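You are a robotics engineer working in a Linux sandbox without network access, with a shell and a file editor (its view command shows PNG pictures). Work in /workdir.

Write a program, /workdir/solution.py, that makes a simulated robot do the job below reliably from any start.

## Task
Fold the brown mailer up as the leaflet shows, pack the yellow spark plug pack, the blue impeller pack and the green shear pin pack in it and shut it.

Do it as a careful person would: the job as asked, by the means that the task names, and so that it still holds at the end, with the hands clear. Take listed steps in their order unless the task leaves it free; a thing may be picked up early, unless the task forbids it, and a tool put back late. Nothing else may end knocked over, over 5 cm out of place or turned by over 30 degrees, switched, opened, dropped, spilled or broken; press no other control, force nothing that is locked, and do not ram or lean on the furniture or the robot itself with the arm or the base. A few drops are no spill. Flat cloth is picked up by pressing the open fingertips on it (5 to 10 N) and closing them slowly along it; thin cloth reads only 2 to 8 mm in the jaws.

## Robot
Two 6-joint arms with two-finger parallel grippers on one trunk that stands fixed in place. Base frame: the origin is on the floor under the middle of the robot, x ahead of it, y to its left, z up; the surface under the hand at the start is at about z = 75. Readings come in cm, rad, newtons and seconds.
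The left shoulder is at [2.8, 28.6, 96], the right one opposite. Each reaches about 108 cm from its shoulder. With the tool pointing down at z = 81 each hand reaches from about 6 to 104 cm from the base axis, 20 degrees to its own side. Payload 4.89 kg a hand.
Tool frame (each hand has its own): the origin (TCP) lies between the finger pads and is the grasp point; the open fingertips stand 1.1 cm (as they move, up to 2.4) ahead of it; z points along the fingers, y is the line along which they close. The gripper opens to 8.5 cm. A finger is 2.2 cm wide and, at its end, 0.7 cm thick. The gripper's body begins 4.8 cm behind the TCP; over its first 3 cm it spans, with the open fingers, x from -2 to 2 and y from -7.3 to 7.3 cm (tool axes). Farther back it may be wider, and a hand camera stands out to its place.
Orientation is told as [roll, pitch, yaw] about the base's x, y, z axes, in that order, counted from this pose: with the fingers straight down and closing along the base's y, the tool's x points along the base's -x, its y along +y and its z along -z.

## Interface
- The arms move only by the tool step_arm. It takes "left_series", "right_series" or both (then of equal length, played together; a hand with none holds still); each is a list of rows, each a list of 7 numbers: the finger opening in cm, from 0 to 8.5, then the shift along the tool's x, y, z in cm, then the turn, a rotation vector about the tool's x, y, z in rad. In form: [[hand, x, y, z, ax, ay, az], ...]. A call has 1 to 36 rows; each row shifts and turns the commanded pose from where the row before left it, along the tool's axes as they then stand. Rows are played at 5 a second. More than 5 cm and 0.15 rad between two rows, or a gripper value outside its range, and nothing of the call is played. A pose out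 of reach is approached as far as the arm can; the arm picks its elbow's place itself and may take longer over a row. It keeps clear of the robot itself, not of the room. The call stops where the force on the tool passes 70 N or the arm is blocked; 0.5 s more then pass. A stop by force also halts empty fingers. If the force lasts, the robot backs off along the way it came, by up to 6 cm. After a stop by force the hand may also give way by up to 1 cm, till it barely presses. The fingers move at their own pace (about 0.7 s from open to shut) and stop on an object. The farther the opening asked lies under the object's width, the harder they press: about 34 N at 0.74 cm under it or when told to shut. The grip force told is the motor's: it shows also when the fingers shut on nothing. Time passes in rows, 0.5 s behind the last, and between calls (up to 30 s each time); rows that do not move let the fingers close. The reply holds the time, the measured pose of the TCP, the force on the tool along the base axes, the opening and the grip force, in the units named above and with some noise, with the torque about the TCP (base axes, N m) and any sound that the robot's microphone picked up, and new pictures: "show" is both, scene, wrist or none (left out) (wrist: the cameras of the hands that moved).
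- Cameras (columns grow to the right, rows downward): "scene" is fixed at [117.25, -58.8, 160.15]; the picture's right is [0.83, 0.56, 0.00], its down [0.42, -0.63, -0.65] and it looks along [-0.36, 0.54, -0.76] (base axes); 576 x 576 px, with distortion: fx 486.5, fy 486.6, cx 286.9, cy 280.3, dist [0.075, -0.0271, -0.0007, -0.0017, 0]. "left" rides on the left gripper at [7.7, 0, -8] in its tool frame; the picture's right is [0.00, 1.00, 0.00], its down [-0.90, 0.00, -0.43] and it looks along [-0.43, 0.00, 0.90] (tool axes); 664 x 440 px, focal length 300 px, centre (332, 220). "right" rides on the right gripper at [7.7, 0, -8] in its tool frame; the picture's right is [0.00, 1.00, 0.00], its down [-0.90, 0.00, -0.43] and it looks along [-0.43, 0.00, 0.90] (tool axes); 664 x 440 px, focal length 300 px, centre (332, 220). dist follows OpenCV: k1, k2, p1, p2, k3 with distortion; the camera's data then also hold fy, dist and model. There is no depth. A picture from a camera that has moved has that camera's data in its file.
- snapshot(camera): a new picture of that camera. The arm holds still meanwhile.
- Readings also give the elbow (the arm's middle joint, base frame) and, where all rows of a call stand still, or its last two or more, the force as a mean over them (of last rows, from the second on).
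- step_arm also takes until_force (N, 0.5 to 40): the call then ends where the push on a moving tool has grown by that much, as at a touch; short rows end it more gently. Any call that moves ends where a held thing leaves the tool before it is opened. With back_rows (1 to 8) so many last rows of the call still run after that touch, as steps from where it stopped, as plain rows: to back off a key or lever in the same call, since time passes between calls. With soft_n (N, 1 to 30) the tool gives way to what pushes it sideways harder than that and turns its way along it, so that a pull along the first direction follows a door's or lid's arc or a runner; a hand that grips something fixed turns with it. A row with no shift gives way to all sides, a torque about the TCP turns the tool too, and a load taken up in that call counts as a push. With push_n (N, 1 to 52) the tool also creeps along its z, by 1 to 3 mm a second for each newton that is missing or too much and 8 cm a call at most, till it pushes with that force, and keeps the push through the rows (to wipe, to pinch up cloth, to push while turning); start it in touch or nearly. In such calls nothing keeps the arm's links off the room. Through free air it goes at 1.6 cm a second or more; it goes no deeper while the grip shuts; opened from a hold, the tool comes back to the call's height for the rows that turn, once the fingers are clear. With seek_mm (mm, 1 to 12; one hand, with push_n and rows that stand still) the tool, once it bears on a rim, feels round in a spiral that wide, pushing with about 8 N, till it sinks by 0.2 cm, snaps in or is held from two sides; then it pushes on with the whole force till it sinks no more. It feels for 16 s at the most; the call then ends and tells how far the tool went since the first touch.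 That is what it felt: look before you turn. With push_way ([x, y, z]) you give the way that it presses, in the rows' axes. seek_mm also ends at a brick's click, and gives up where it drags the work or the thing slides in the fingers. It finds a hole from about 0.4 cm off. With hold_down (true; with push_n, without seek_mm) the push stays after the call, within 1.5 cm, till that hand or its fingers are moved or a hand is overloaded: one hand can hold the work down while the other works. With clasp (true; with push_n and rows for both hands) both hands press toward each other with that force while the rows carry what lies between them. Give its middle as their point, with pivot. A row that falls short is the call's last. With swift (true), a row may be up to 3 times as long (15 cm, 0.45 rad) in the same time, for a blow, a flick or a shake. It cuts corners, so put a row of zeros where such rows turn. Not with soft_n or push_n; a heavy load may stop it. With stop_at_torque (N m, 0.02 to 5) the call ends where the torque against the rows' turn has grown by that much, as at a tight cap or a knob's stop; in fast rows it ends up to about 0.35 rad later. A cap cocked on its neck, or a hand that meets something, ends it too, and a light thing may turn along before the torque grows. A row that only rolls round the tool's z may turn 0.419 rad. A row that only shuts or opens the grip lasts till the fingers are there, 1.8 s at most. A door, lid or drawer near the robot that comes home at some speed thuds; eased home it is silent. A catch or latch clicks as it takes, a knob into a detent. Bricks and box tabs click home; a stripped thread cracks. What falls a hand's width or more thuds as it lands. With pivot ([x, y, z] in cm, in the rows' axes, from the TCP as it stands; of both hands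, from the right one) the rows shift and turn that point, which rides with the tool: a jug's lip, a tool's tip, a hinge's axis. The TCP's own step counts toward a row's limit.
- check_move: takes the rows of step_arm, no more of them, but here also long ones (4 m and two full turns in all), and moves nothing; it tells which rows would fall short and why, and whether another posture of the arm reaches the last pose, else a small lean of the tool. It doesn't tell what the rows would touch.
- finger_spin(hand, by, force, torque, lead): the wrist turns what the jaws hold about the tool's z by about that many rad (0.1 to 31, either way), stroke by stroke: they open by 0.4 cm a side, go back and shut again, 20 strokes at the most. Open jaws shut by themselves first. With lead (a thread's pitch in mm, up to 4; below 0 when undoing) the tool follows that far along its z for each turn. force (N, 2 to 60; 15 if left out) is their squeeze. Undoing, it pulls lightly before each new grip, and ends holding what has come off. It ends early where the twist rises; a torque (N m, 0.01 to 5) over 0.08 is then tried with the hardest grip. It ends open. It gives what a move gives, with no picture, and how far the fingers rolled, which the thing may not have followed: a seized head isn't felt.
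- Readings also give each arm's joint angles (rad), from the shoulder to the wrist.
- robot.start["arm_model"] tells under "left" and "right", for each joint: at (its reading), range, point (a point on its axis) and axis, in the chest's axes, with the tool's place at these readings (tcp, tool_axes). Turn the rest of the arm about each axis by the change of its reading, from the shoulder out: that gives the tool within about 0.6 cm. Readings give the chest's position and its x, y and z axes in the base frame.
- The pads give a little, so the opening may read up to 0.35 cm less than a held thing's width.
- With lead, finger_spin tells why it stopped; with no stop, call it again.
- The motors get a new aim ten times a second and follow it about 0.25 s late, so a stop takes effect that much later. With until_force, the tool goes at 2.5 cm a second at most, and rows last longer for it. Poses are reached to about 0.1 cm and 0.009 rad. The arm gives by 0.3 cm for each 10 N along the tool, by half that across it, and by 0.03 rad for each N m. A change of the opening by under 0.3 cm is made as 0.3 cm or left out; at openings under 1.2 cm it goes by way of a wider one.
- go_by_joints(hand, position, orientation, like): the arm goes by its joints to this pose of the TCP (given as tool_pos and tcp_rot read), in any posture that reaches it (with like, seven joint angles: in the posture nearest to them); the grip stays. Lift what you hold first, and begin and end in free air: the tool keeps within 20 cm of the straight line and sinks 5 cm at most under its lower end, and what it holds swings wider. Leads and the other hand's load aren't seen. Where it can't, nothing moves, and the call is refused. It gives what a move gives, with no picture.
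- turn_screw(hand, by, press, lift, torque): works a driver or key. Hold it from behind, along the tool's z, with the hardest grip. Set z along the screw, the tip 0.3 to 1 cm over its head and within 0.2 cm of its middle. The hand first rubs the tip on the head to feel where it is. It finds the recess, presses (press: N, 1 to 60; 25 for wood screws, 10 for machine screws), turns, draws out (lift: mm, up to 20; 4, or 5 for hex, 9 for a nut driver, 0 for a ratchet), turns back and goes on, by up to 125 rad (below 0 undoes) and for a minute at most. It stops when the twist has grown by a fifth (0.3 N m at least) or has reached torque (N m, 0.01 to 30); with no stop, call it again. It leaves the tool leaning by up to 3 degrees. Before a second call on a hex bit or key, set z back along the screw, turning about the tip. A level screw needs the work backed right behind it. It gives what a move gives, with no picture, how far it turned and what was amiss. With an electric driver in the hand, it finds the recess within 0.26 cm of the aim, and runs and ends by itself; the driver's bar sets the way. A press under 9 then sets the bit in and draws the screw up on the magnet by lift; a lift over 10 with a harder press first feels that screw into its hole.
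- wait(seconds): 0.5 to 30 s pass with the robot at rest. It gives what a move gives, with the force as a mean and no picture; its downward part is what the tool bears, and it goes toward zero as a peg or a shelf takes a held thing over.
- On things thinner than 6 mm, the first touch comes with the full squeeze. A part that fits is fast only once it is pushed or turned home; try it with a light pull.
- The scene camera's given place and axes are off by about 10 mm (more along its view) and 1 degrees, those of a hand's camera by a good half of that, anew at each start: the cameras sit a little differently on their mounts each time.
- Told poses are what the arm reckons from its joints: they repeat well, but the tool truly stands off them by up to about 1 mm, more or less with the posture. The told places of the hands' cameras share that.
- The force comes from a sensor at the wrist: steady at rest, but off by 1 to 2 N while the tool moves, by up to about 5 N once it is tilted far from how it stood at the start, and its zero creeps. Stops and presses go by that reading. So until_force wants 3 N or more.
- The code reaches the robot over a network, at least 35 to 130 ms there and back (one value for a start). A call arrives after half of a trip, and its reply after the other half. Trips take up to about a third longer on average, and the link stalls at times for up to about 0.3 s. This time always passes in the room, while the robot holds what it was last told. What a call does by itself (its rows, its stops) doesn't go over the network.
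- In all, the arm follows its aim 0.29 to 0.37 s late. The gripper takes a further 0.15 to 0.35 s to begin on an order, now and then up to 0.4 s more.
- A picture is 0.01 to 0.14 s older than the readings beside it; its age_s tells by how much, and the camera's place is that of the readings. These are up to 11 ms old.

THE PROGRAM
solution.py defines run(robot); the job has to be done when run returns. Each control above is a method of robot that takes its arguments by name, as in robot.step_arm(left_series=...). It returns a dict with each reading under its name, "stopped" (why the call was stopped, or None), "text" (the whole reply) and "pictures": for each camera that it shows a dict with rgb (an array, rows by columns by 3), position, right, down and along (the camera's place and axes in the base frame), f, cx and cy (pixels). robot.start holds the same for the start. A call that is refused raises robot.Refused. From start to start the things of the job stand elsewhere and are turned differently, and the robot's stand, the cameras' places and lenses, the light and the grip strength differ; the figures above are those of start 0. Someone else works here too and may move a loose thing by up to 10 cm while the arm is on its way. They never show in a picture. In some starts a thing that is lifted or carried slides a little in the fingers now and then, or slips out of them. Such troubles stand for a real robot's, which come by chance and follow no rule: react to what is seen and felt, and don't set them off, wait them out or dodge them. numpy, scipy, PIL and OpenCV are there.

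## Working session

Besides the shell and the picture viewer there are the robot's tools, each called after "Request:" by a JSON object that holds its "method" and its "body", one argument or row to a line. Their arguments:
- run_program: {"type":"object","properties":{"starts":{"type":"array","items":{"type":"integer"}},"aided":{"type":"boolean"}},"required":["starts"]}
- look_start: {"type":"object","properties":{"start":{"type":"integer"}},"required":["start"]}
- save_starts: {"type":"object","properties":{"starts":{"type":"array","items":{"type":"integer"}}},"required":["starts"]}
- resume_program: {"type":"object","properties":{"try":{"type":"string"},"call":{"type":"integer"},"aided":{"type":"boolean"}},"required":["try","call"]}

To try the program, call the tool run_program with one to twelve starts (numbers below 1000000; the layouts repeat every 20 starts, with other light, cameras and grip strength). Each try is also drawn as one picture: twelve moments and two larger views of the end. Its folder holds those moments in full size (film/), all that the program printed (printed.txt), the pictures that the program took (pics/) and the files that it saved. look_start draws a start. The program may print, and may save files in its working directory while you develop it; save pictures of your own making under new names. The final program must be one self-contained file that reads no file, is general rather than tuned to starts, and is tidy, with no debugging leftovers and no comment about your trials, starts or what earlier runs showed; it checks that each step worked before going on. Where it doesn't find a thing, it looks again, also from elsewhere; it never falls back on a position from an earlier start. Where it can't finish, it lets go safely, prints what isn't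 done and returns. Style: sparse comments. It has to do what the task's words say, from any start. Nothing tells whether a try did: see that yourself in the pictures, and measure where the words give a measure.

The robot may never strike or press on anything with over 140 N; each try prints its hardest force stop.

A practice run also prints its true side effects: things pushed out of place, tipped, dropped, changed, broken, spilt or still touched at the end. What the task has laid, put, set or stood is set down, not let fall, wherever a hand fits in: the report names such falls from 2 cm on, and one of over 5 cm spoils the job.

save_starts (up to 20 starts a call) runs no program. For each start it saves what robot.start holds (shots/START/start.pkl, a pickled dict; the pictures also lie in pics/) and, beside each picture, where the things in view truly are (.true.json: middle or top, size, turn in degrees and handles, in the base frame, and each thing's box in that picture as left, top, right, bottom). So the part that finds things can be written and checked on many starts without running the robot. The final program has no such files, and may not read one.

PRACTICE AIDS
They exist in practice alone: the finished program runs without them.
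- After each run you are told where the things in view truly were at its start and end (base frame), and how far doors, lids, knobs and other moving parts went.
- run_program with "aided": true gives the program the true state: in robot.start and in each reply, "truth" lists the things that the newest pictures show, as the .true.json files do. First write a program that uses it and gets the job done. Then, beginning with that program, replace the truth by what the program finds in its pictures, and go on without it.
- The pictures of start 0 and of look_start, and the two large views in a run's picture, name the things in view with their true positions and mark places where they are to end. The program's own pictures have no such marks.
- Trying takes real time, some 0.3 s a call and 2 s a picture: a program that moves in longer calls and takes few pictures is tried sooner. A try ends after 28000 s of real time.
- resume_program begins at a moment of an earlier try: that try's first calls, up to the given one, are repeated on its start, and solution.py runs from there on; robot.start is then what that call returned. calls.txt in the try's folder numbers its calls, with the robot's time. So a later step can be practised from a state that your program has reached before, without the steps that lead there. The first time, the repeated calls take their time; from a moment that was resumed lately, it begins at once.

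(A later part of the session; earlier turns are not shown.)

```bash
cd /workdir; mkdir -p dev
cat > dev/lib0.py <<'E'
import numpy as np, pickle, cv2
from scipy.spatial.transform import Rotation as Rot
np.set_printoptions(precision=2, suppress=True, linewidth=200)
DOWN = np.diag([-1.0, 1.0, -1.0])
def unit(v):
    v = np.asarray(v, float); return v / np.linalg.norm(v)
def rot(axis, deg):
    return Rot.from_rotvec(unit(axis) * np.radians(deg)).as_matrix()
def frame(z, y):
    z = unit(z); y = np.asarray(y, float); y = unit(y - z * (y @ z))
    return np.column_stack([np.cross(y, z), y, z])
def tip_len(gap):
    return np.interp(gap, [0, 2, 4, 6, 8.5], [2.4, 2.35, 2.15, 1.8, 1.1])
class Rig:
    def __init__(s, robot):
        s.robot = robot; s.r = robot.start; s.cmd = {}; s.truth = {}
        for h in ('left', 'right'):
            p, R = s.pose(h); s.cmd[h] = (p, R, min(8.5, max(0, s.r[h + '_finger_gap'])))
        s.note(s.r)
    def note(s, r):
        s.r = r
        s.seen = {t['name'].replace('brown mailer ', ''): t for t in (r.get('truth') or [])} if not isinstance(r.get('truth'), dict) else {t['name'].replace('brown mailer ', ''): t for t in r['truth']['things']}
        s.truth.update(s.seen)
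    def pose(s, h):
        return np.array(s.r[h + '_tool_pos']), Rot.from_euler('xyz', s.r[h + '_tcp_rot']).as_matrix() @ DOWN
    def force(s, h):
        return np.array(s.r[h + '_contact_force'])
    def sync(s, h):
        p, R = s.pose(h); s.cmd[h] = (p, R, s.cmd[h][2])
    def line(s, a, b, step=4.0, turn=0.14, n=1):
        rv = Rot.from_matrix(a[1].T @ b[1]).as_rotvec()
        n = int(max(n, np.ceil(np.linalg.norm(b[0] - a[0]) / step), np.ceil(np.linalg.norm(rv) / turn)))
        return [(a[0] + (b[0] - a[0]) * k / n, a[1] @ Rot.from_rotvec(rv * k / n).as_matrix(), b[2]) for k in range(1, n + 1)]
    def route(s, h, poses, **k):
        out = []; a = s.cmd[h]
        for b in poses:
            out += s.line(a, b, **k); a = b
        return out
    def rows(s, h, path):
        p, R, _ = s.cmd[h]; rows = []
        for q, Q, g in path:
            rows.append([float(g), *map(float, R.T @ (q - p)), *map(float, Rot.from_matrix(R.T @ Q).as_rotvec())]); p, R = q, Q
        return rows
    def play(s, paths, **opt):
        n = max(len(v) for v in paths.values())
        paths = {h: v + [v[-1]] * (n - len(v)) for h, v in paths.items()}
        for i in range(0, n, 36):
            o = dict(opt)
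            if i + 36 < n: o.pop('show', None)
            r = s.robot.step_arm(**{h + '_series': s.rows(h, v[i:i + 36]) for h, v in paths.items()}, **o)
            s.note(r)
            for h, v in paths.items(): s.cmd[h] = v[i:i + 36][-1]
            if r['stopped']:
                print('  stopped:', r['stopped'])
                for h in paths: s.sync(h)
                break
        extra = [l for l in r['text'].split('\n') if not l.startswith(('time', 'left_', 'right_', 'chest'))]
        if extra: print('  text:', extra)
        return r
    def go(s, h, poses, step=4.0, turn=0.14, **opt):
        return s.play({h: s.route(h, poses, step=step, turn=turn)}, **opt)
    def shift(s, h, d, step=4.0, gap=None, **opt):
        p, R, g = s.cmd[h]
        return s.go(h, [(p + np.asarray(d, float), R, g if gap is None else gap)], step=step, **opt)
    def snap(s, cam):
        r = s.robot.snapshot(camera=cam); t = dict(s.r); t.update(r); s.note(t); return r['pictures'][cam]
    def angles(s):
        return ' '.join(f"{n.replace('left','L').replace('right','R').replace(' ','')}={t['now']:.0f}" for n, t in sorted(s.seen.items()) if 'now' in t and abs(t['now']) > 0.4)
    def say(s, tag, hs=('left', 'right')):
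        print(tag, f"t={s.r['time']:.1f}", *[f"{h[0].upper()} p{s.pose(h)[0]} e{s.pose(h)[0]-s.cmd[h][0]} F{s.force(h)} g{s.r[h+'_finger_gap']}" for h in hs], '|', s.angles(), '|', s.seen.get('brown mailer', {}).get('centre'), s.seen.get('brown mailer', {}).get('yaw'))
E
cat > dev/e1.py <<'E'
def run(robot):
    g = Rig(robot)
    print(robot.start.keys(), type(robot.start.get('truth')))
    m = g.truth['brown mailer']; c = np.array([*m['centre'][:2], 75.0]); B = rot([0,0,1], m['yaw'])
    W = lambda u, v, z: c + B @ np.array([u, v, z], float)
    U, V, Z = B.T
    R0 = frame(-Z, -U)
    look = rot(U, -25.6) @ R0
    g.play({'left': g.route('left', [(W(0, 10, 30), look, 8.5)])}, show='both'); g.say('look')
    g.play({'left': g.route('left', [(W(-10, 5, 16), look, 0)])}, show='wrist'); g.say('look')
    g.play({'left': g.route('left', [(W(-6, 24, 16), look, 0)])}, show='wrist'); g.say('look')
    RL = rot(V, -20) @ R0
    g.go('left', [(W(-7, 0, 6) - RL[:, 2] * 2.4, RL, 0)]); g.say('over')
    g.shift('left', [0, 0, -7], step=0.5, until_force=6); g.say('touch')
    for k in range(3):
        g.shift('left', [0, 0, 0]); g.say('still')
    g.shift('left', [0, 0, -0.2]); g.say('press')
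    for k in range(3):
        g.shift('left', [0, 0, 0]); g.say('still')
    RR = rot(V, 0) @ R0
    g.go('right', [(W(7, -14.2, 12), RR, 0), (W(7, -14.2, 5), RR, 0)], show='both'); g.say('over')
    g.shift('right', [0, 0, -5], step=0.3, until_force=4); g.say('touch')
    g.shift('right', [0, 0, 0.15]); g.say('up')
    g.shift('right', V * 2, step=0.1, until_force=3, show='both'); g.say('edge')
    g.shift('right', [0, 0, 0]); g.say('still')
    p0, R, _ = g.cmd['right']
    L = 6.25
    prev = 0
    for a in (10, 20, 40, 60):
        path = [(p0 + V * L * (1 - np.cos(np.radians(b))) + Z * L * np.sin(np.radians(b)), R, 0) for b in np.arange(prev + 2, a + 1, 2)]
        prev = a
        g.play({'right': path}, show='both'); g.say(f'arc{a}')
    g.shift('right', -V * 5, step=0.5, show='both'); g.say('off')
    g.note(robot.wait(seconds=10)); g.snap('scene'); g.say('later')
E
cat dev/lib0.py dev/e1.py > solution.py
```

```text
(no output)
```

Request:
{"method": "run_program", "body": {
  "starts": [3],
  "aided": true
}}

```text
start 3: the program ran to its end; ended at 51 s after 24 calls; force stops 0; side effects: spares is still touched; picture: runs/002_start3/film.png
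truly, at the start (base frame, cm): brown mailer middle [52.9, 18.7, 75.1], turned -90.0 degrees; yellow spark plug pack middle [45.0, -23.7, 77.1], turned 94.0 degrees; brown mailer inside top [53.3, 18.7, 75.3], turned -90.0 degrees; blue impeller pack middle [51.9, -23.2, 77.2], turned 94.0 degrees; green shear pin pack middle [59.9, -22.6, 76.9], turned 94.0 degrees; brown mailer back wall middle [62.2, 18.7, 75.1], turned to -0.0 degrees (shut 90.0, open 0.0); brown mailer right outer wall middle [53.0, 5.2, 75.1], turned to 0.0 degrees (shut 90.0, open 0.0); brown mailer front wall middle [43.6, 18.6, 75.1], turned to 0.0 degrees (shut 90.0, open 0.0); brown mailer right back ear middle [62.2, 6.0, 75.1], turned to 0.0 degrees (shut 90.0, open 0.0); brown mailer right wall top middle [53.0, 1.7, 75.1], turned to 0.0 degrees (shut 90.0, open 0.0); brown mailer right front ear middle [43.8, 5.9, 75.1], turned to -0.0 degrees (shut 90.0, open 0.0); brown mailer left outer wall middle [52.8, 32.2, 75.1], turned to 0.0 degrees (shut 90.0, open 0.0); brown mailer right inner wall middle [53.1, -1.7, 75.1], turned to 0.0 degrees (shut 90.0, open 0.0); brown mailer lid middle [71.4, 18.8, 75.1], turned to 0.0 degrees (shut 90.0, open 0.0); brown mailer left back ear middle [62.0, 31.5, 75.1], turned to 0.0 degrees (shut 90.0, open 0.0); spares board middle [53.4, -23.1, 75.4], turned 94.0 degrees
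truly, at the end (base frame, cm): brown mailer middle [53.9, 18.8, 75.1], turned -87.0 degrees; yellow spark plug pack middle [45.0, -23.7, 77.1], turned 94.0 degrees; green shear pin pack middle [59.9, -22.6, 76.9], turned 94.0 degrees; brown mailer left outer wall middle [53.1, 32.3, 75.2], turned to 0.0 degrees (shut 90.0, open 0.0); brown mailer left wall top middle [52.9, 35.7, 75.2], turned to -0.0 degrees (shut 90.0, open 0.0); brown mailer left front ear middle [44.0, 31.0, 75.2], turned to 0.0 degrees (shut 90.0, open 0.0); brown mailer left back ear middle [62.3, 32.0, 75.2], turned to 0.0 degrees (shut 90.0, open 0.0); brown mailer front wall middle [44.6, 18.3, 75.1], turned to 0.0 degrees (shut 90.0, open 0.0); brown mailer right front ear middle [45.4, 5.6, 75.2], turned to 0.0 degrees (shut 90.0, open 0.0); brown mailer left inner wall middle [52.8, 39.2, 75.2], turned to -0.0 degrees (shut 90.0, open 0.0); brown mailer back wall middle [63.2, 19.3, 75.1], turned to 0.0 degrees (shut 90.0, open 0.0); brown mailer right outer wall middle [54.6, 5.3, 75.1], turned to -0.0 degrees (shut 90.0, open 0.0); brown mailer left lid wing middle [71.8, 31.3, 75.2], turned to 0.0 degrees (shut 90.0, open 0.0); brown mailer right wall top middle [54.8, 1.8, 75.1], turned to -0.0 degrees (shut 90.0, open 0.0); brown mailer lid middle [72.3, 19.8, 75.1], turned to -0.0 degrees (shut 90.0, open 0.0); brown mailer right inner wall middle [55.0, -1.6, 75.1], turned to 0.0 degrees (shut 90.0, open 0.0)
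truly, parts that move: brown mailer back wall turns from 90 (shut) to 0 (open) degrees: -0 at the start, -0 to -0 on the way, 0 at the end; brown mailer right outer wall turns from 90 (shut) to 0 (open) degrees: 0 at the start, 0 to 0 on the way, -0 at the end; brown mailer front wall turns from 90 (shut) to 0 (open) degrees: 0 at the start, 0 to 0 on the way, 0 at the end; brown mailer right back ear turns from 90 (shut) to 0 (open) degrees: 0 at the start, 0 to 0 on the way, -0 at the end; brown mailer right wall top turns from 90 (shut) to 0 (open) degrees: 0 at the start, 0 to 0 on the way, -0 at the end; brown mailer right front ear turns from 90 (shut) to 0 (open) degrees: -0 at the start, -0 to -0 on the way, 0 at the end; brown mailer left outer wall turns from 90 (shut) to 0 (open) degrees: 0 at the start, 0 to 0 on the way, 0 at the end; brown mailer right inner wall turns from 90 (shut) to 0 (open) degrees: 0 at the start, 0 to 0 on the way, 0 at the end
ight hand): the force on the tool changed by as much as was asked; the commanded pose now lies on the row's line, as far along as the tool got"]
touch t=22.9 L p[52.94 26.55 77.7 ] e[-0.05 -0.01  0.21] F[ 0.3 -0.2  2.4] g0.0 R p[38.65 11.75 77.4 ] e[0. 0. 0.] F[-0.1 -0.6  0.9] g0.0 |  | [52.9, 18.7, 75.1] -90.0
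  text: ["right joints allow a turn about the tool's z of: [2.094, -3.84]"]
up t=23.8 L p[52.94 26.55 77.7 ] e[-0.05 -0.01  0.21] F[ 0.  -0.6  2.2] g0.0 R p[38.66 11.75 77.5 ] e[ 0.01  0.   -0.05] F[-0.2 -0.1  0.2] g0.0 |  | [52.9, 18.7, 75.1] -90.0
  text: ["right joints allow a turn about the tool's z of: [2.269, -3.84]"]
edge t=28.4 L p[52.94 26.57 77.7 ] e[-0.05  0.01  0.21] F[-0.5  0.5  1.3] g0.0 R p[40.69 11.71 77.58] e[ 0.04 -0.04  0.03] F[-0.5 -0.2 -0.2] g0.0 |  | [53.9, 18.8, 75.1] -87.0
  text: ["right joints allow a turn about the tool's z of: [2.269, -3.84]"]
still t=29.3 L p[52.94 26.57 77.7 ] e[-0.05  0.01  0.21] F[-0.8  0.5  1.2] g0.0 R p[40.69 11.71 77.59] e[ 0.04 -0.04  0.04] F[-0.3 -0.1  0.3] g0.0 |  | [53.9, 18.8, 75.1] -87.0
  text: ["right joints allow a turn about the tool's z of: [2.269, -3.84]"]
arc10 t=31.0 L p[52.95 26.57 77.7 ] e[-0.04  0.01  0.21] F[-0.6  0.2  1.1] g0.0 R p[40.74 11.72 78.64] e[-0.   -0.03  0.  ] F[ 0.2 -0.2 -0.4] g0.0 |  | [53.9, 18.8, 75.1] -87.0
  text: ["right joints allow a turn about the tool's z of: [2.269, -3.84]"]
arc20 t=32.7 L p[52.95 26.57 77.7 ] e[-0.04  0.01  0.21] F[-0.6  0.2  1.6] g0.0 R p[41.09 11.75 79.65] e[ 0.06  0.   -0.04] F[ 0.1 -0.3 -0.1] g0.0 |  | [53.9, 18.8, 75.1] -87.0
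  text: ["right joints allow a turn about the tool's z of: [2.269, -3.84]"]
arc40 t=35.4 L p[52.95 26.57 77.7 ] e[-0.04  0.01  0.21] F[-0.9  0.3  1.5] g0.0 R p[42.13 11.77 81.59] e[0.02 0.02 0.02] F[-0.1 -0.5  0. ] g0.0 |  | [53.9, 18.8, 75.1] -87.0
  text: ["right joints allow a turn about the tool's z of: [2.269, -3.665]"]
arc60 t=38.1 L p[52.95 26.57 77.7 ] e[-0.04  0.01  0.21] F[-0.5  0.2  1.6] g0.0 R p[43.83 11.72 82.96] e[ 0.05 -0.03 -0.  ] F[-0.6 -0.4 -0.2] g0.0 |  | [53.9, 18.8, 75.1] -87.0
  text: ["right joints allow a turn about the tool's z of: [2.094, -3.84]"]
off t=40.8 L p[52.95 26.57 77.7 ] e[-0.04  0.01  0.21] F[-0.5  0.4  1.3] g0.0 R p[38.8  11.76 82.96] e[ 0.02  0.01 -0.  ] F[0.8 0.2 0.2] g0.0 |  | [53.9, 18.8, 75.1] -87.0
later t=51.4 L p[52.95 26.57 77.7 ] e[-0.04  0.01  0.21] F[-0.6  0.   1.3] g0.0 R p[38.8  11.76 82.97] e[0.02 0.01 0.01] F[ 0.8  0.  -0.2] g0.0 |  | [53.9, 18.8, 75.1] -87.0
```

```bash
cd /workdir; ls runs/002_start3 runs/002_start3/pics; head -32 runs/002_start3/printed.txt | cut -c1-330; cat runs/002_start3/calls.txt | head -8
```

```text
runs/002_start3:
calls.txt
film
film.png
pics
printed.txt
solution.py

runs/002_start3/pics:
000_left.json
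000_left.png
000_right.json
000_right.png
000_scene.json
000_scene.png
001_left.json
001_left.png
001_scene.json
001_scene.png
002_left.json
002_left.png
003_left.json
003_left.png
015_right.json
015_right.png
015_scene.json
015_scene.png
018_right.json
018_right.png
018_scene.json
018_scene.png
020_right.json
020_right.png
020_scene.json
020_scene.png
021_right.json
021_right.png
021_scene.json
021_scene.png
022_right.json
022_right.png
022_scene.json
022_scene.png
023_right.json
023_right.png
023_scene.json
023_scene.png
024_right.json
024_right.png
024_scene.json
024_scene.png
027_scene.json
027_scene.png
dict_keys(['stopped', 'text', 'time', 'left_tool_pos', 'left_tcp_rot', 'left_contact_force', 'left_wrist_torque', 'left_finger_gap', 'left_finger_force', 'left_joint angles', 'left_elbow', 'right_tool_pos', 'right_tcp_rot', 'right_contact_force', 'right_wrist_torque', 'right_finger_gap', 'right_finger_force', 'right_joint angles
  text: ["left joints allow a turn about the tool's z of: [3.142, -2.793]"]
look t=1.5 L p[ 62.8   18.77 105.02] e[-0.1   0.07  0.02] F[-1.  -0.3  0.3] g8.5 R p[ 69.74 -24.92 102.03] e[0.   0.03 0.02] F[-0.1 -0.1  0.2] g8.5 |  | [52.9, 18.7, 75.1] -90.0
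  text: ["left joints allow a turn about the tool's z of: [2.967, -2.967]"]
look t=3.2 L p[57.86 28.71 91.01] e[-0.04  0.01  0.01] F[-1.1  0.1  0. ] g0.0 R p[ 69.74 -24.91 102.02] e[0.   0.04 0.01] F[ 0.2 -0.5  0.3] g8.5 |  | [52.9, 18.7, 75.1] -90.0
  text: ["left joints allow a turn about the tool's z of: [2.967, -2.967]"]
look t=4.9 L p[76.82 24.65 91.02] e[-0.08 -0.05  0.02] F[-0.6  0.1 -0.1] g0.0 R p[ 69.73 -24.93 102.03] e[-0.01  0.02  0.02] F[ 0.  -0.4  0. ] g8.5 |  | [52.9, 18.7, 75.1] -90.0
  text: ["left joints allow a turn about the tool's z of: [2.793, -3.142]"]
over t=7.0 L p[52.88 26.57 83.24] e[-0.02  0.05 -0.02] F[-0.4 -0.8  0.2] g0.0 R p[ 69.74 -24.9  102.02] e[0.   0.05 0.01] F[-0.3 -0.3  0.5] g8.5 |  | [52.9, 18.7, 75.1] -90.0
  stopped: stopped in row 13 (left hand): the force on the tool changed by as much as was asked; the commanded pose now lies on the row's line, as far along as the tool got
  text: ["left joints allow a turn about the tool's z of: [2.793, -3.142]", "stopped in row 13 (left hand): the force on the tool changed by as much as was asked; the commanded pose now lies on the row's line, as far along as the tool got"]
touch t=10.3 L p[52.99 26.56 77.69] e[0. 0. 0.] F[0.5 0.1 2.1] g0.0 R p[ 69.75 -24.94 102.  ] e[ 0.01  0.01 -0.01] F[ 0.1 -0.5 -0.1] g8.5 |  | [52.9, 18.7, 75.1] -90.0
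  text: ["left joints allow a turn about the tool's z of: [2.793, -3.142]"]
still t=11.1 L p[52.98 26.56 77.7 ] e[-0.01  0.    0.01] F[0.5 0.2 2.3] g0.0 R p[ 69.75 -24.94 102.01] e[0.01 0.01 0.  ] F[ 0.1 -0.5  0. ] g8.5 |  | [52.9, 18.7, 75.1] -90.0
  text: ["left joints allow a turn about the tool's z of: [2.793, -3.142]"]
still t=12.0 L p[52.98 26.56 77.7 ] e[-0.01  0.    0.01] F[ 0.4 -0.1  2.1] g0.0 R p[ 69.75 -24.94 102.01] e[0.01 0.01 0.  ] F[-0.1 -0.2  0.1] g8.5 |  | [52.9, 18.7, 75.1] -90.0
  text: ["left joints allow a turn about the tool's z of: [2.793, -3.142]"]
still t=12.9 L p[52.98 26.56 77.7 ] e[-0.01  0.    0.01] F[0.3 0.  2.2] g0.0 R p[ 69.75 -24.94 102.01] e[0.01 0.01 0.  ] F[-0.1 -0.3 -0.2] g8.5 |  | [52.9, 18.7, 75.1] -90.0
  text: ["left joints allow a turn about the tool's z of: [2.793, -3.142]"]
press t=13.7 L p[52.97 26.56 77.66] e[-0.02  0.    0.17] F[1.5 0.1 5.2] g0.0 R p[ 69.75 -24.94 102.01] e[0.01 0.01 0.  ] F[-0.1 -0.3  0. ] g8.5 |  | [52.9, 18.7, 75.1] -90.0
  text: ["left joints allow a turn about the tool's z of: [2.793, -3.142]"]
still t=14.6 L p[52.97 26.55 77.66] e[-0.02 -0.01  0.17] F[1.4 0.3 5.4] g0.0 R p[ 69.75 -24.94 102.01] e[0.01 0.01 0.  ] F[-0.2 -0.5  0. ] g8.5 |  | [52.9, 18.7, 75.1] -90.0
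  text: ["left joints allow a turn about the tool's z of: [2.793, -3.142]"]
still t=15.4 L p[52.97 26.55 77.66] e[-0.02 -0.01  0.17] F[1.5 0.3 5.4] g0.0 R p[ 69.75 -24.94 102.01] e[0.01 0.01 0.  ] F[-0.2 -0.5  0.1] g8.5 |  | [52.9, 18.7, 75.1] -90.0
  text: ["left joints allow a turn about the tool's z of: [2.793, -3.142]"]
still t=16.3 L p[52.97 26.55 77.66] e[-0.02 -0.01  0.17] F[1.3 0.3 5.6] g0.0 R p[ 69.75 -24.94 102.01] e[0.01 0.01 0.  ] F[ 0.  -0.3  0.1] g8.5 |  | [52.9, 18.7, 75.1] -90.0
  text: ["right joints allow a turn about the tool's z of: [2.094, -3.84]"]
over t=20.0 L p[52.94 26.55 77.66] e[-0.05 -0.01  0.17] F[ 0.3 -0.3  5.9] g0.0 R p[38.68 11.79 80.06] e[-0.02  0.09  0.06] F[ 0.1 -0.4  0.3] g0.0 |  | [52.9, 18.7, 75.1] -90.0
  stopped: stopped in row 12 (right hand): the force on the tool changed by as much as was asked; the commanded pose now lies on the row's line, as far along as the tool got
  text: ["right joints allow a turn about the tool's z of: [2.094, -3.84]", "stopped in row 12 (right hand): the force on the tool changed by as much as was asked; the commanded pose now lies on the row's line, as far along as the tool got"]
touch t=22.9 L p[52.94 26.55 77.7 ] e[-0.05 -0.01  0.21] F[ 0.3 -0.2  2.4] g0.0 R p[38.65 11.75 77.4 ] e[0. 0. 0.] F[-0.1 -0.6  0.9] g0.0 |  | [52.9, 18.7, 75.1] -90.0
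  text: ["right joints allow a turn about the tool's z of: [2.094, -3.84]"]
1 1.5 s step_arm
2 3.2 s step_arm
3 4.9 s step_arm
4 7.0 s step_arm
5 10.3 s step_arm
6 11.1 s step_arm
7 12.0 s step_arm
8 12.9 s step_arm
```

View /workdir/runs/002_start3/film.png

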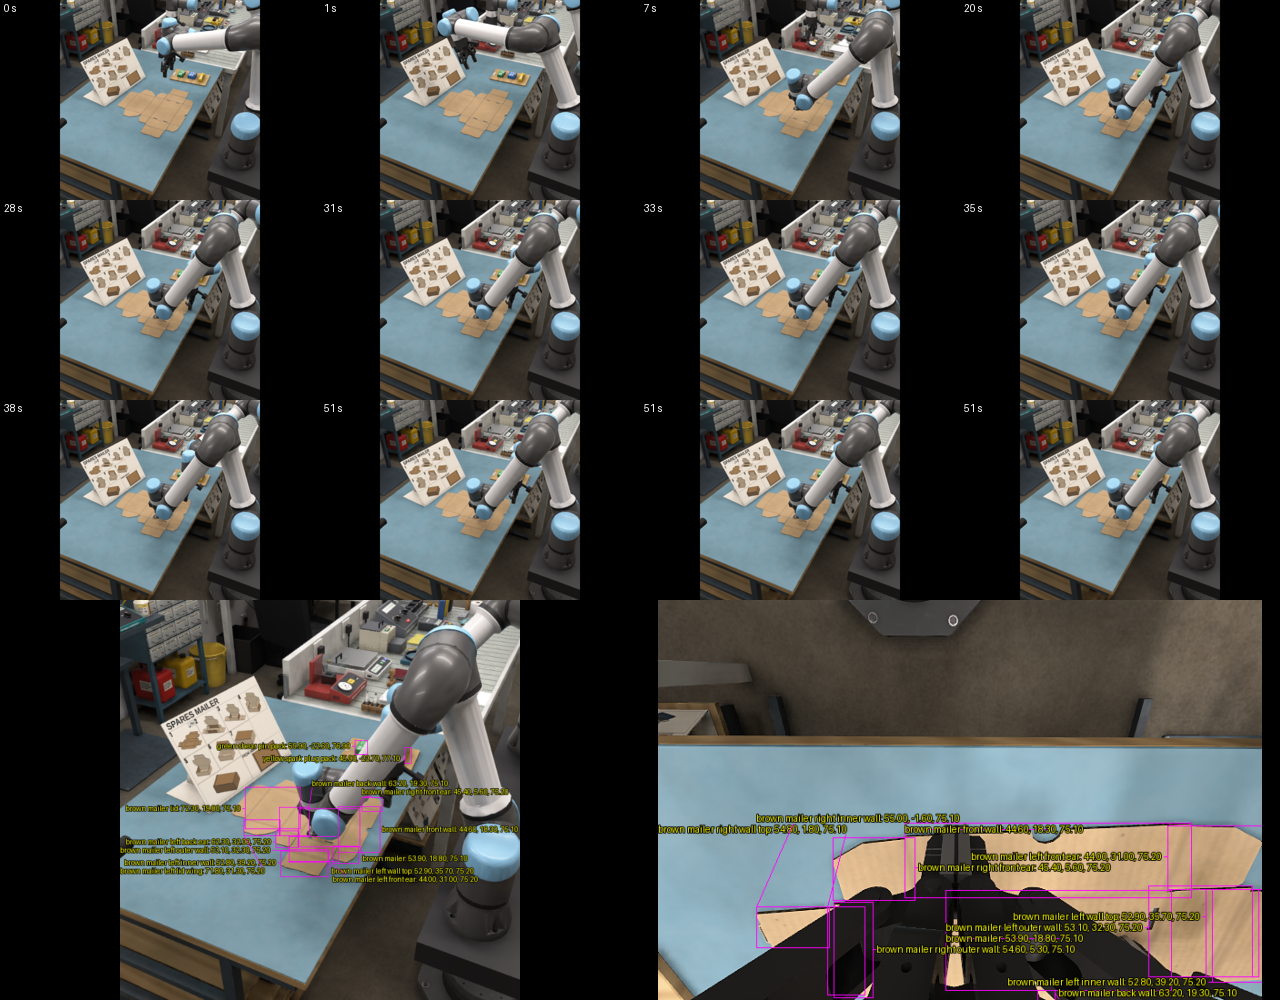

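```bash
cd /workdir; cat > dev/vis.py <<'E'
import json, numpy as np, cv2
from PIL import Image
def load(path):
    c=json.load(open(path.replace('.png','.json'))); c['rgb']=np.array(Image.open(path).convert('RGB'))
    for k in('position','right','down','along'): c[k]=np.array(c[k])
    return c
def project(c,P):
    d=P-c['position']; z=d@c['along']; x=(d@c['right'])/z; y=(d@c['down'])/z
    if c.get('dist') is not None:
        k1,k2,p1,p2,k3=c['dist']; r2=x*x+y*y; s=1+k1*r2+k2*r2*r2+k3*r2**3
        x,y=x*s+2*p1*x*y+p2*(r2+2*x*x),y*s+p1*(r2+2*y*y)+2*p2*x*y
    return np.stack([c['cx']+c['f']*x,c['cy']+c.get('fy',c['f'])*y],-1)
def rect(c,centre,yaw,u0,u1,v0,v1,ppc,z=75.3):
    a=np.radians(yaw); U=np.array([np.cos(a),np.sin(a),0]); V=np.array([-np.sin(a),np.cos(a),0])
    u,v=np.meshgrid(np.arange(u0,u1,1/ppc),np.arange(v1,v0,-1/ppc))
    P=np.array([centre[0],centre[1],z])+u[...,None]*U+v[...,None]*V
    q=project(c,P).astype(np.float32)
    im=cv2.remap(c['rgb'],q[...,0]-0.5,q[...,1]-0.5,cv2.INTER_CUBIC)
    return im
def grid(im,u0,u1,v0,v1,ppc,step=2):
    im=im.copy()
    for u in range(int(np.ceil(u0/step))*step,int(u1)+1,step):
        for v in range(int(np.ceil(v0/step))*step,int(v1)+1,step):
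            cv2.drawMarker(im,(int((u-u0)*ppc),int((v1-v)*ppc)),(255,0,0),cv2.MARKER_CROSS,5,1)
        cv2.putText(im,str(u),(int((u-u0)*ppc)-8,12),0,0.4,(255,255,0),1)
    for v in range(int(np.ceil(v0/step))*step,int(v1)+1,step):
        cv2.putText(im,str(v),(0,int((v1-v)*ppc)+4),0,0.4,(255,255,0),1)
    return im
def sheet(paths,out,cols=3,scale=1.0):
    ims=[Image.open(p).convert('RGB') for p in paths]
    w=max(i.width for i in ims); h=max(i.height for i in ims)
    S=Image.new('RGB',(w*cols,h*((len(ims)+cols-1)//cols)))
    from PIL import ImageDraw
    for k,i in enumerate(ims):
        ImageDraw.Draw(i).text((4,4),paths[k].split('/')[-1],fill=(255,255,0)); S.paste(i,((k%cols)*w,(k//cols)*h))
    if scale!=1: S=S.resize((int(S.width*scale),int(S.height*scale)),Image.LANCZOS)
    S.save(out)
E
python3 -c "
import sys; sys.path.insert(0,'dev')
from vis import *
c=load('runs/002_start3/pics/001_left.png')
a=(-26,26,-15,32,24)
Image.fromarray(grid(rect(c,(52.9,18.7),-90,*a),*a)).save('v/a.png')
sheet(['runs/002_start3/pics/%s.png'%n for n in ('001_left','002_left','003_left','015_right')],'v/b.png',2)
"
```

```text
(no output)
```

View /workdir/v/a.png

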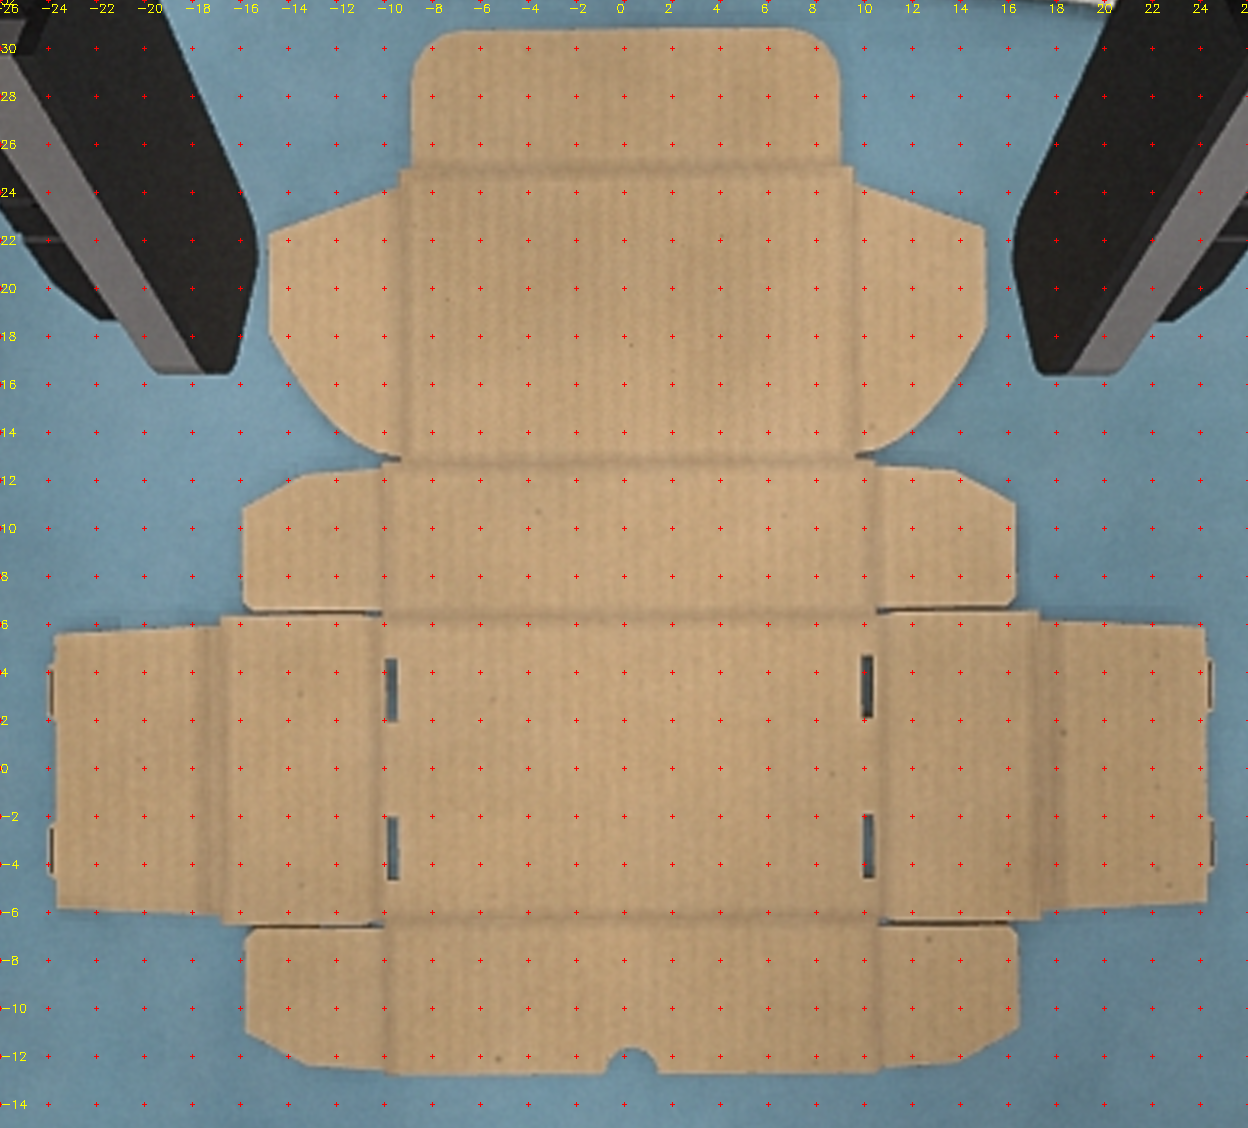

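View /workdir/v/b.png

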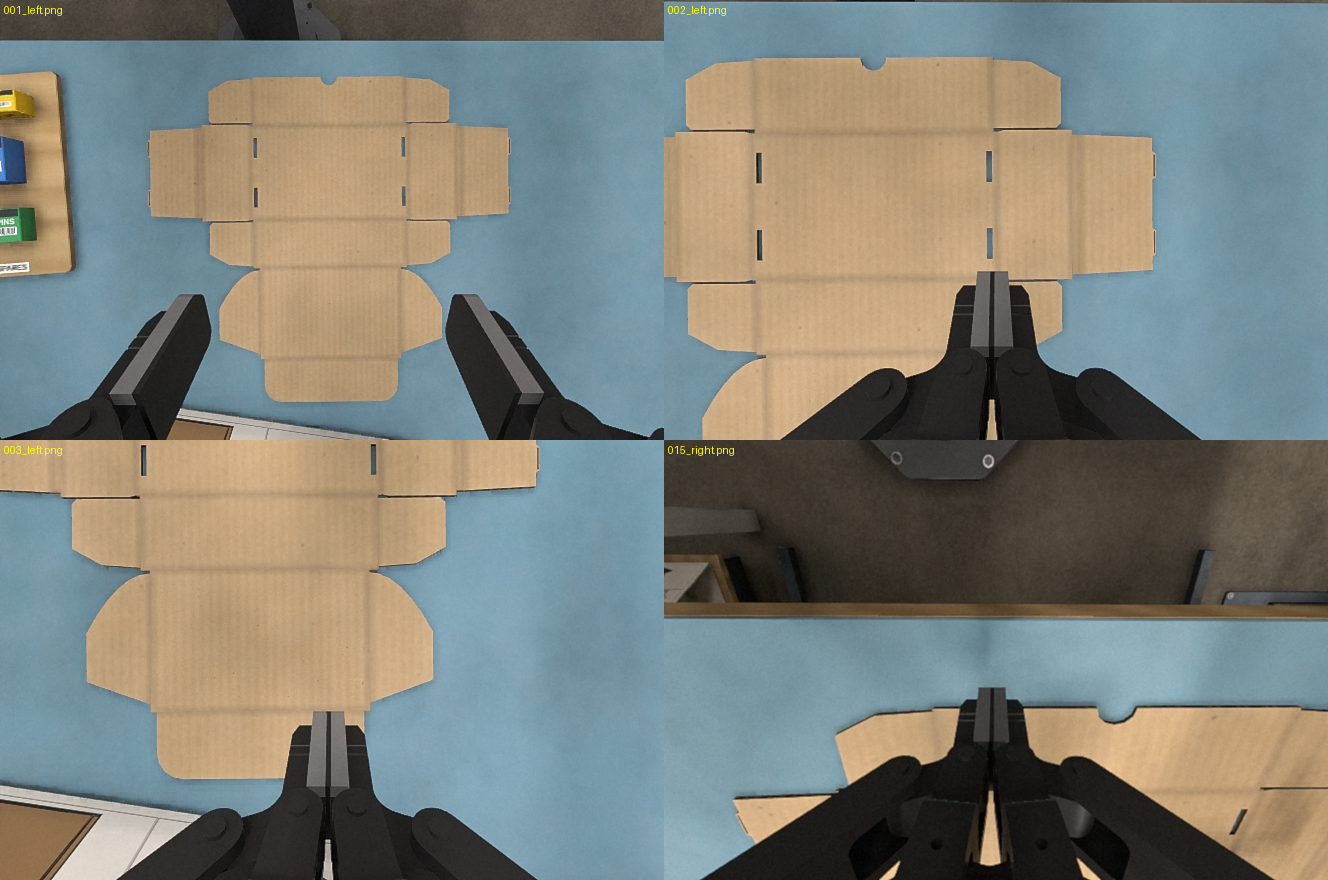

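```bash
cd /workdir; python3 - <<'E'
import re
s=open('dev/lib0.py').read()
s=s.replace("""        extra = [l for l in r['text'].split('\\n') if not l.startswith(('time', 'left_', 'right_', 'chest'))]""","""        extra = [l for l in r['text'].split('\\n') if not l.startswith(('time', 'left_', 'right_', 'chest', 'stopped', 'left joints', 'right joints'))]""")
s=s.replace("print('  stopped:', r['stopped'])","print('  stopped:', r['stopped'][:150])")
s=s.replace(""" e{s.pose(h)[0]-s.cmd[h][0]} F""",""" F""")
open('dev/lib0.py','w').write(s)
E
cat > dev/e2.py <<'E'
def run(robot):
    g = Rig(robot)
    m = g.truth['brown mailer']; c = np.array([*m['centre'][:2], 75.0]); B = rot([0,0,1], m['yaw'])
    W = lambda u, v, z: c + B @ np.array([u, v, z], float)
    U, V, Z = B.T
    R0 = frame(-Z, -U)
    RL = rot(U, -25) @ rot(Z, 180-1) @ R0
    RL = rot(U, -25) @ R0
    g.go('left', [(W(-4, 4, 12) - RL[:, 2] * 1.1, RL, 8.5), (W(-4, 4, 1.5) - RL[:, 2] * 1.1, RL, 8.5)]); g.say('over')
    p, R, _ = g.cmd['left']
    g.play({'left': [(p, R, 8.5)] * 10}, push_n=20, hold_down=True, push_way=list(R.T @ -Z)); g.sync('left'); g.say('hold')
    RR = rot(U, 20) @ R0
    T = lambda u, v, z: W(u, v, z) - RR[:, 2] * 2.4 + RR[:, 0] * 1.1
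    RR = R0
    g.go('right', [(W(6, -14.2, 12), RR, 0), (W(6, -14.2, 3), RR, 0)]); g.say('over')
    g.shift('right', [0, 0, -0.52]); g.say('down')
    g.shift('right', V * 2, step=0.1, until_force=4, show='wrist'); g.say('edge')
    g.shift('right', V * 0.15); g.say('press')
    p0, R, _ = g.cmd['right']
    L = 6.25
    prev = 0
    for a in (10, 20, 40, 60):
        path = [(p0 + V * L * (1 - np.cos(np.radians(b))) + Z * L * np.sin(np.radians(b)), R, 0) for b in np.arange(prev + 2, a + 1, 2)]
        prev = a
        g.play({'right': path}, show='wrist'); g.say(f'arc{a}')
    g.shift('right', -V * 5, step=0.5, show='wrist'); g.say('off')
    g.note(robot.wait(seconds=10)); g.snap('right'); g.say('later')
E
cat dev/lib0.py dev/e2.py > solution.py
```

```text
(no output)
```

Request:
{"method": "run_program", "body": {
  "starts": [3],
  "aided": true
}}

```text
start 3: the program ran to its end; ended at 35 s after 13 calls; force stops 0; side effects: spares is still touched; picture: runs/003_start3/film.png
truly, at the start (base frame, cm): brown mailer middle [52.9, 18.7, 75.1], turned -90.0 degrees; yellow spark plug pack middle [45.0, -23.7, 77.1], turned 94.0 degrees; brown mailer inside top [53.3, 18.7, 75.3], turned -90.0 degrees; blue impeller pack middle [51.9, -23.2, 77.2], turned 94.0 degrees; green shear pin pack middle [59.9, -22.6, 76.9], turned 94.0 degrees; brown mailer back wall middle [62.2, 18.7, 75.1], turned to -0.0 degrees (shut 90.0, open 0.0); brown mailer right outer wall middle [53.0, 5.2, 75.1], turned to 0.0 degrees (shut 90.0, open 0.0); brown mailer front wall middle [43.6, 18.6, 75.1], turned to 0.0 degrees (shut 90.0, open 0.0); brown mailer right back ear middle [62.2, 6.0, 75.1], turned to 0.0 degrees (shut 90.0, open 0.0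); brown mailer right wall top middle [53.0, 1.7, 75.1], turned to 0.0 degrees (shut 90.0, open 0.0); brown mailer right front ear middle [43.8, 5.9, 75.1], turned to -0.0 degrees (shut 90.0, open 0.0); brown mailer left outer wall middle [52.8, 32.2, 75.1], turned to 0.0 degrees (shut 90.0, open 0.0); brown mailer right inner wall middle [53.1, -1.7, 75.1], turned to 0.0 degrees (shut 90.0, open 0.0); brown mailer lid middle [71.4, 18.8, 75.1], turned to 0.0 degrees (shut 90.0, open 0.0); brown mailer left back ear middle [62.0, 31.5, 75.1], turned to 0.0 degrees (shut 90.0, open 0.0); spares board middle [53.4, -23.1, 75.4], turned 94.0 degrees
truly, at the end (base frame, cm): brown mailer middle [53.0, 18.6, 75.1], turned -89.0 degrees; brown mailer inside top [53.4, 18.7, 75.3], turned -89.0 degrees; blue impeller pack middle [51.9, -23.2, 77.2], turned 94.0 degrees; green shear pin pack middle [59.9, -22.6, 76.9], turned 94.0 degrees; brown mailer back wall middle [62.4, 18.7, 75.1], turned to 0.0 degrees (shut 90.0, open 0.0); brown mailer left back ear middle [62.1, 31.5, 75.2], turned to 0.0 degrees (shut 90.0, open 0.0); brown mailer left outer wall middle [52.9, 32.1, 75.2], turned to 0.0 degrees (shut 90.0, open 0.0); brown mailer front wall middle [43.8, 18.6, 75.2], turned to 0.9 degrees (shut 90.0, open 0.0); brown mailer right front ear middle [44.0, 5.8, 75.2], turned to -0.0 degrees (shut 90.0, open 0.0); brown mailer left wall top middle [52.9, 35.6, 75.2], turned to -0.0 degrees (shut 90.0, open 0.0); brown mailer lid middle [71.5, 18.8, 75.2], turned to -0.0 degrees (shut 90.0, open 0.0); brown mailer left lid wing middle [71.5, 30.4, 75.1], turned to 0.0 degrees (shut 90.0, open 0.0); brown mailer left front ear middle [43.7, 31.3, 75.2], turned to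 0.0 degrees (shut 90.0, open 0.0); brown mailer left inner wall middle [52.8, 39.1, 75.2], turned to -0.0 degrees (shut 90.0, open 0.0); brown mailer right back ear middle [62.3, 6.0, 75.2], turned to 0.0 degrees (shut 90.0, open 0.0); brown mailer right outer wall middle [53.2, 5.1, 75.2], turned to 0.0 degrees (shut 90.0, open 0.0)
truly, parts that move: brown mailer back wall turns from 90 (shut) to 0 (open) degrees: -0 at the start, -0 to -0 on the way, 0 at the end; brown mailer right outer wall turns from 90 (shut) to 0 (open) degrees: 0 at the start, 0 to 0 on the way, 0 at the end; brown mailer front wall turns from 90 (shut) to 0 (open) degrees: 0 at the start, 0 to 0.9 on the way, 0.9 at the end; brown mailer right back ear turns from 90 (shut) to 0 (open) degrees: 0 at the start, 0 to 0 on the way, 0 at the end; brown mailer right wall top turns from 90 (shut) to 0 (open) degrees: 0 at the start, 0 to 0 on the way, 0 at the end; brown mailer right front ear turns from 90 (shut) to 0 (open) degrees: -0 at the start, -0 to -0 on the way, -0 at the end; brown mailer left outer wall turns from 90 (shut) to 0 (open) degrees: 0 at the start, 0 to 0 on the way, 0 at the end; brown mailer right inner wall turns from 90 (shut) to 0 (open) degrees: 0 at the start, 0 to 0 on the way, 0 at the end
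over t=2.1 L p[57.34 22.69 77.53] F[-0.8  0.1  0.3] g8.5 R p[ 69.73 -24.92 102.02] F[-0.1  0.   0.1] g8.5 |  | [52.9, 18.7, 75.1] -90.0
hold t=4.8 L p[57.35 22.67 76.72] F[-6.5  2.  20.4] g8.57 R p[ 69.7  -24.93 102.04] F[ 0.  -0.4 -0.1] g8.5 |  | [52.9, 18.7, 75.1] -90.0
over t=8.6 L p[57.36 22.66 76.72] F[-6.2  1.4 20.6] g8.57 R p[38.63 12.81 78.05] F[ 0.2 -0.2  0. ] g0.0 |  | [52.9, 18.7, 75.1] -90.0
down t=9.5 L p[57.36 22.66 76.72] F[-6.1  1.5 20.2] g8.57 R p[38.61 12.78 77.55] F[ 0.  -0.4  0.5] g0.0 |  | [52.9, 18.7, 75.1] -90.0
  stopped: stopped in row 11 (right hand): the force on the tool changed by as much as was asked; the commanded pose now lies on the row's line, as far along as 
edge t=12.3 L p[57.41 22.66 76.72] F[-4.7  1.  19.7] g8.57 R p[39.47 12.72 77.55] F[-0.4 -0.4 -0.2] g0.0 |  | [53.0, 18.7, 75.1] -89.0
press t=13.2 L p[57.42 22.66 76.72] F[-4.5  1.3 19.4] g8.57 R p[39.54 12.75 77.59] F[-3.3 -0.2  0.2] g0.0 |  | [53.0, 18.7, 75.1] -89.0
arc10 t=14.9 L p[57.43 22.65 76.72] F[-4.3  1.3 19.6] g8.57 R p[39.71 12.76 78.64] F[ 0.3 -0.4 -0.3] g0.0 | frontwall=1 | [53.0, 18.6, 75.1] -89.0
arc20 t=16.6 L p[57.43 22.65 76.72] F[-3.8  1.4 19.6] g8.57 R p[39.99 12.72 79.72] F[-0.1  0.  -0.1] g0.0 | frontwall=1 | [53.0, 18.6, 75.1] -89.0
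arc40 t=19.2 L p[57.44 22.65 76.72] F[-4.1  1.2 19.4] g8.57 R p[41.07 12.76 81.59] F[ 0.  -0.5 -0.1] g0.0 | frontwall=1 | [53.0, 18.6, 75.1] -89.0
arc60 t=21.9 L p[57.44 22.65 76.72] F[-3.9  0.9 19.5] g8.57 R p[42.71 12.74 82.9 ] F[-0.5 -0.2  0.4] g0.0 | frontwall=1 | [53.0, 18.6, 75.1] -89.0
off t=24.6 L p[57.44 22.65 76.72] F[-3.7  0.9 19. ] g8.57 R p[37.76 12.75 82.97] F[ 0.4 -0.4  0.3] g0.0 | frontwall=1 | [53.0, 18.6, 75.1] -89.0
later t=35.2 L p[57.45 22.65 76.72] F[-3.7  1.  19.4] g8.57 R p[37.75 12.74 82.97] F[ 0.4 -0.4  0.4] g0.0 | frontwall=1 | [53.0, 18.6, 75.1] -89.0
```

```bash
cd /workdir; cat > dev/e3.py <<'E'
def run(robot):
    g = Rig(robot)
    m = g.truth['brown mailer']; c = np.array([*m['centre'][:2], 75.0]); B = rot([0,0,1], m['yaw'])
    W = lambda u, v, z: c + B @ np.array([u, v, z], float)
    U, V, Z = B.T
    R0 = frame(-Z, -U)
    RL = rot(U, -25) @ R0
    g.go('left', [(W(-1, 4, 12) - RL[:, 2] * 1.1, RL, 8.5), (W(-1, 4, 1.5) - RL[:, 2] * 1.1, RL, 8.5)])
    p, R, _ = g.cmd['left']
    g.play({'left': [(p, R, 8.5)] * 10}, push_n=35, hold_down=True, push_way=list(R.T @ -Z)); g.sync('left'); g.say('hold')
    RR = R0
    g.go('right', [(W(4, -14.2, 12), RR, 0), (W(4, -14.2, 3), RR, 0)]); g.say('over', ['right'])
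    g.shift('right', [0, 0, -0.62]); g.say('down', ['right'])
    g.shift('right', V * 2, step=0.1, until_force=4, show='wrist'); g.say('edge', ['right'])
    g.shift('right', V * 0.2); g.say('press', ['right'])
    for k in range(8):
        g.shift('right', V * 0.02 + Z * 0.15, step=0.05, show='wrist'); g.say(f'up{k}', ['right'])
    p0, R, _ = g.cmd['right']
    L = 6.25
    prev = 10
    for a in (20, 40, 60):
        path = [(p0 + V * L * (np.cos(np.radians(10)) - np.cos(np.radians(b))) + Z * L * (np.sin(np.radians(b)) - np.sin(np.radians(10))), R, 0) for b in np.arange(prev + 2, a + 1, 2)]
        prev = a
        g.play({'right': path}, show='wrist'); g.say(f'arc{a}', ['right'])
    g.shift('right', -V * 5, step=0.5, show='wrist'); g.say('off')
E
cat dev/lib0.py dev/e3.py > solution.py
```

```text
(no output)
```

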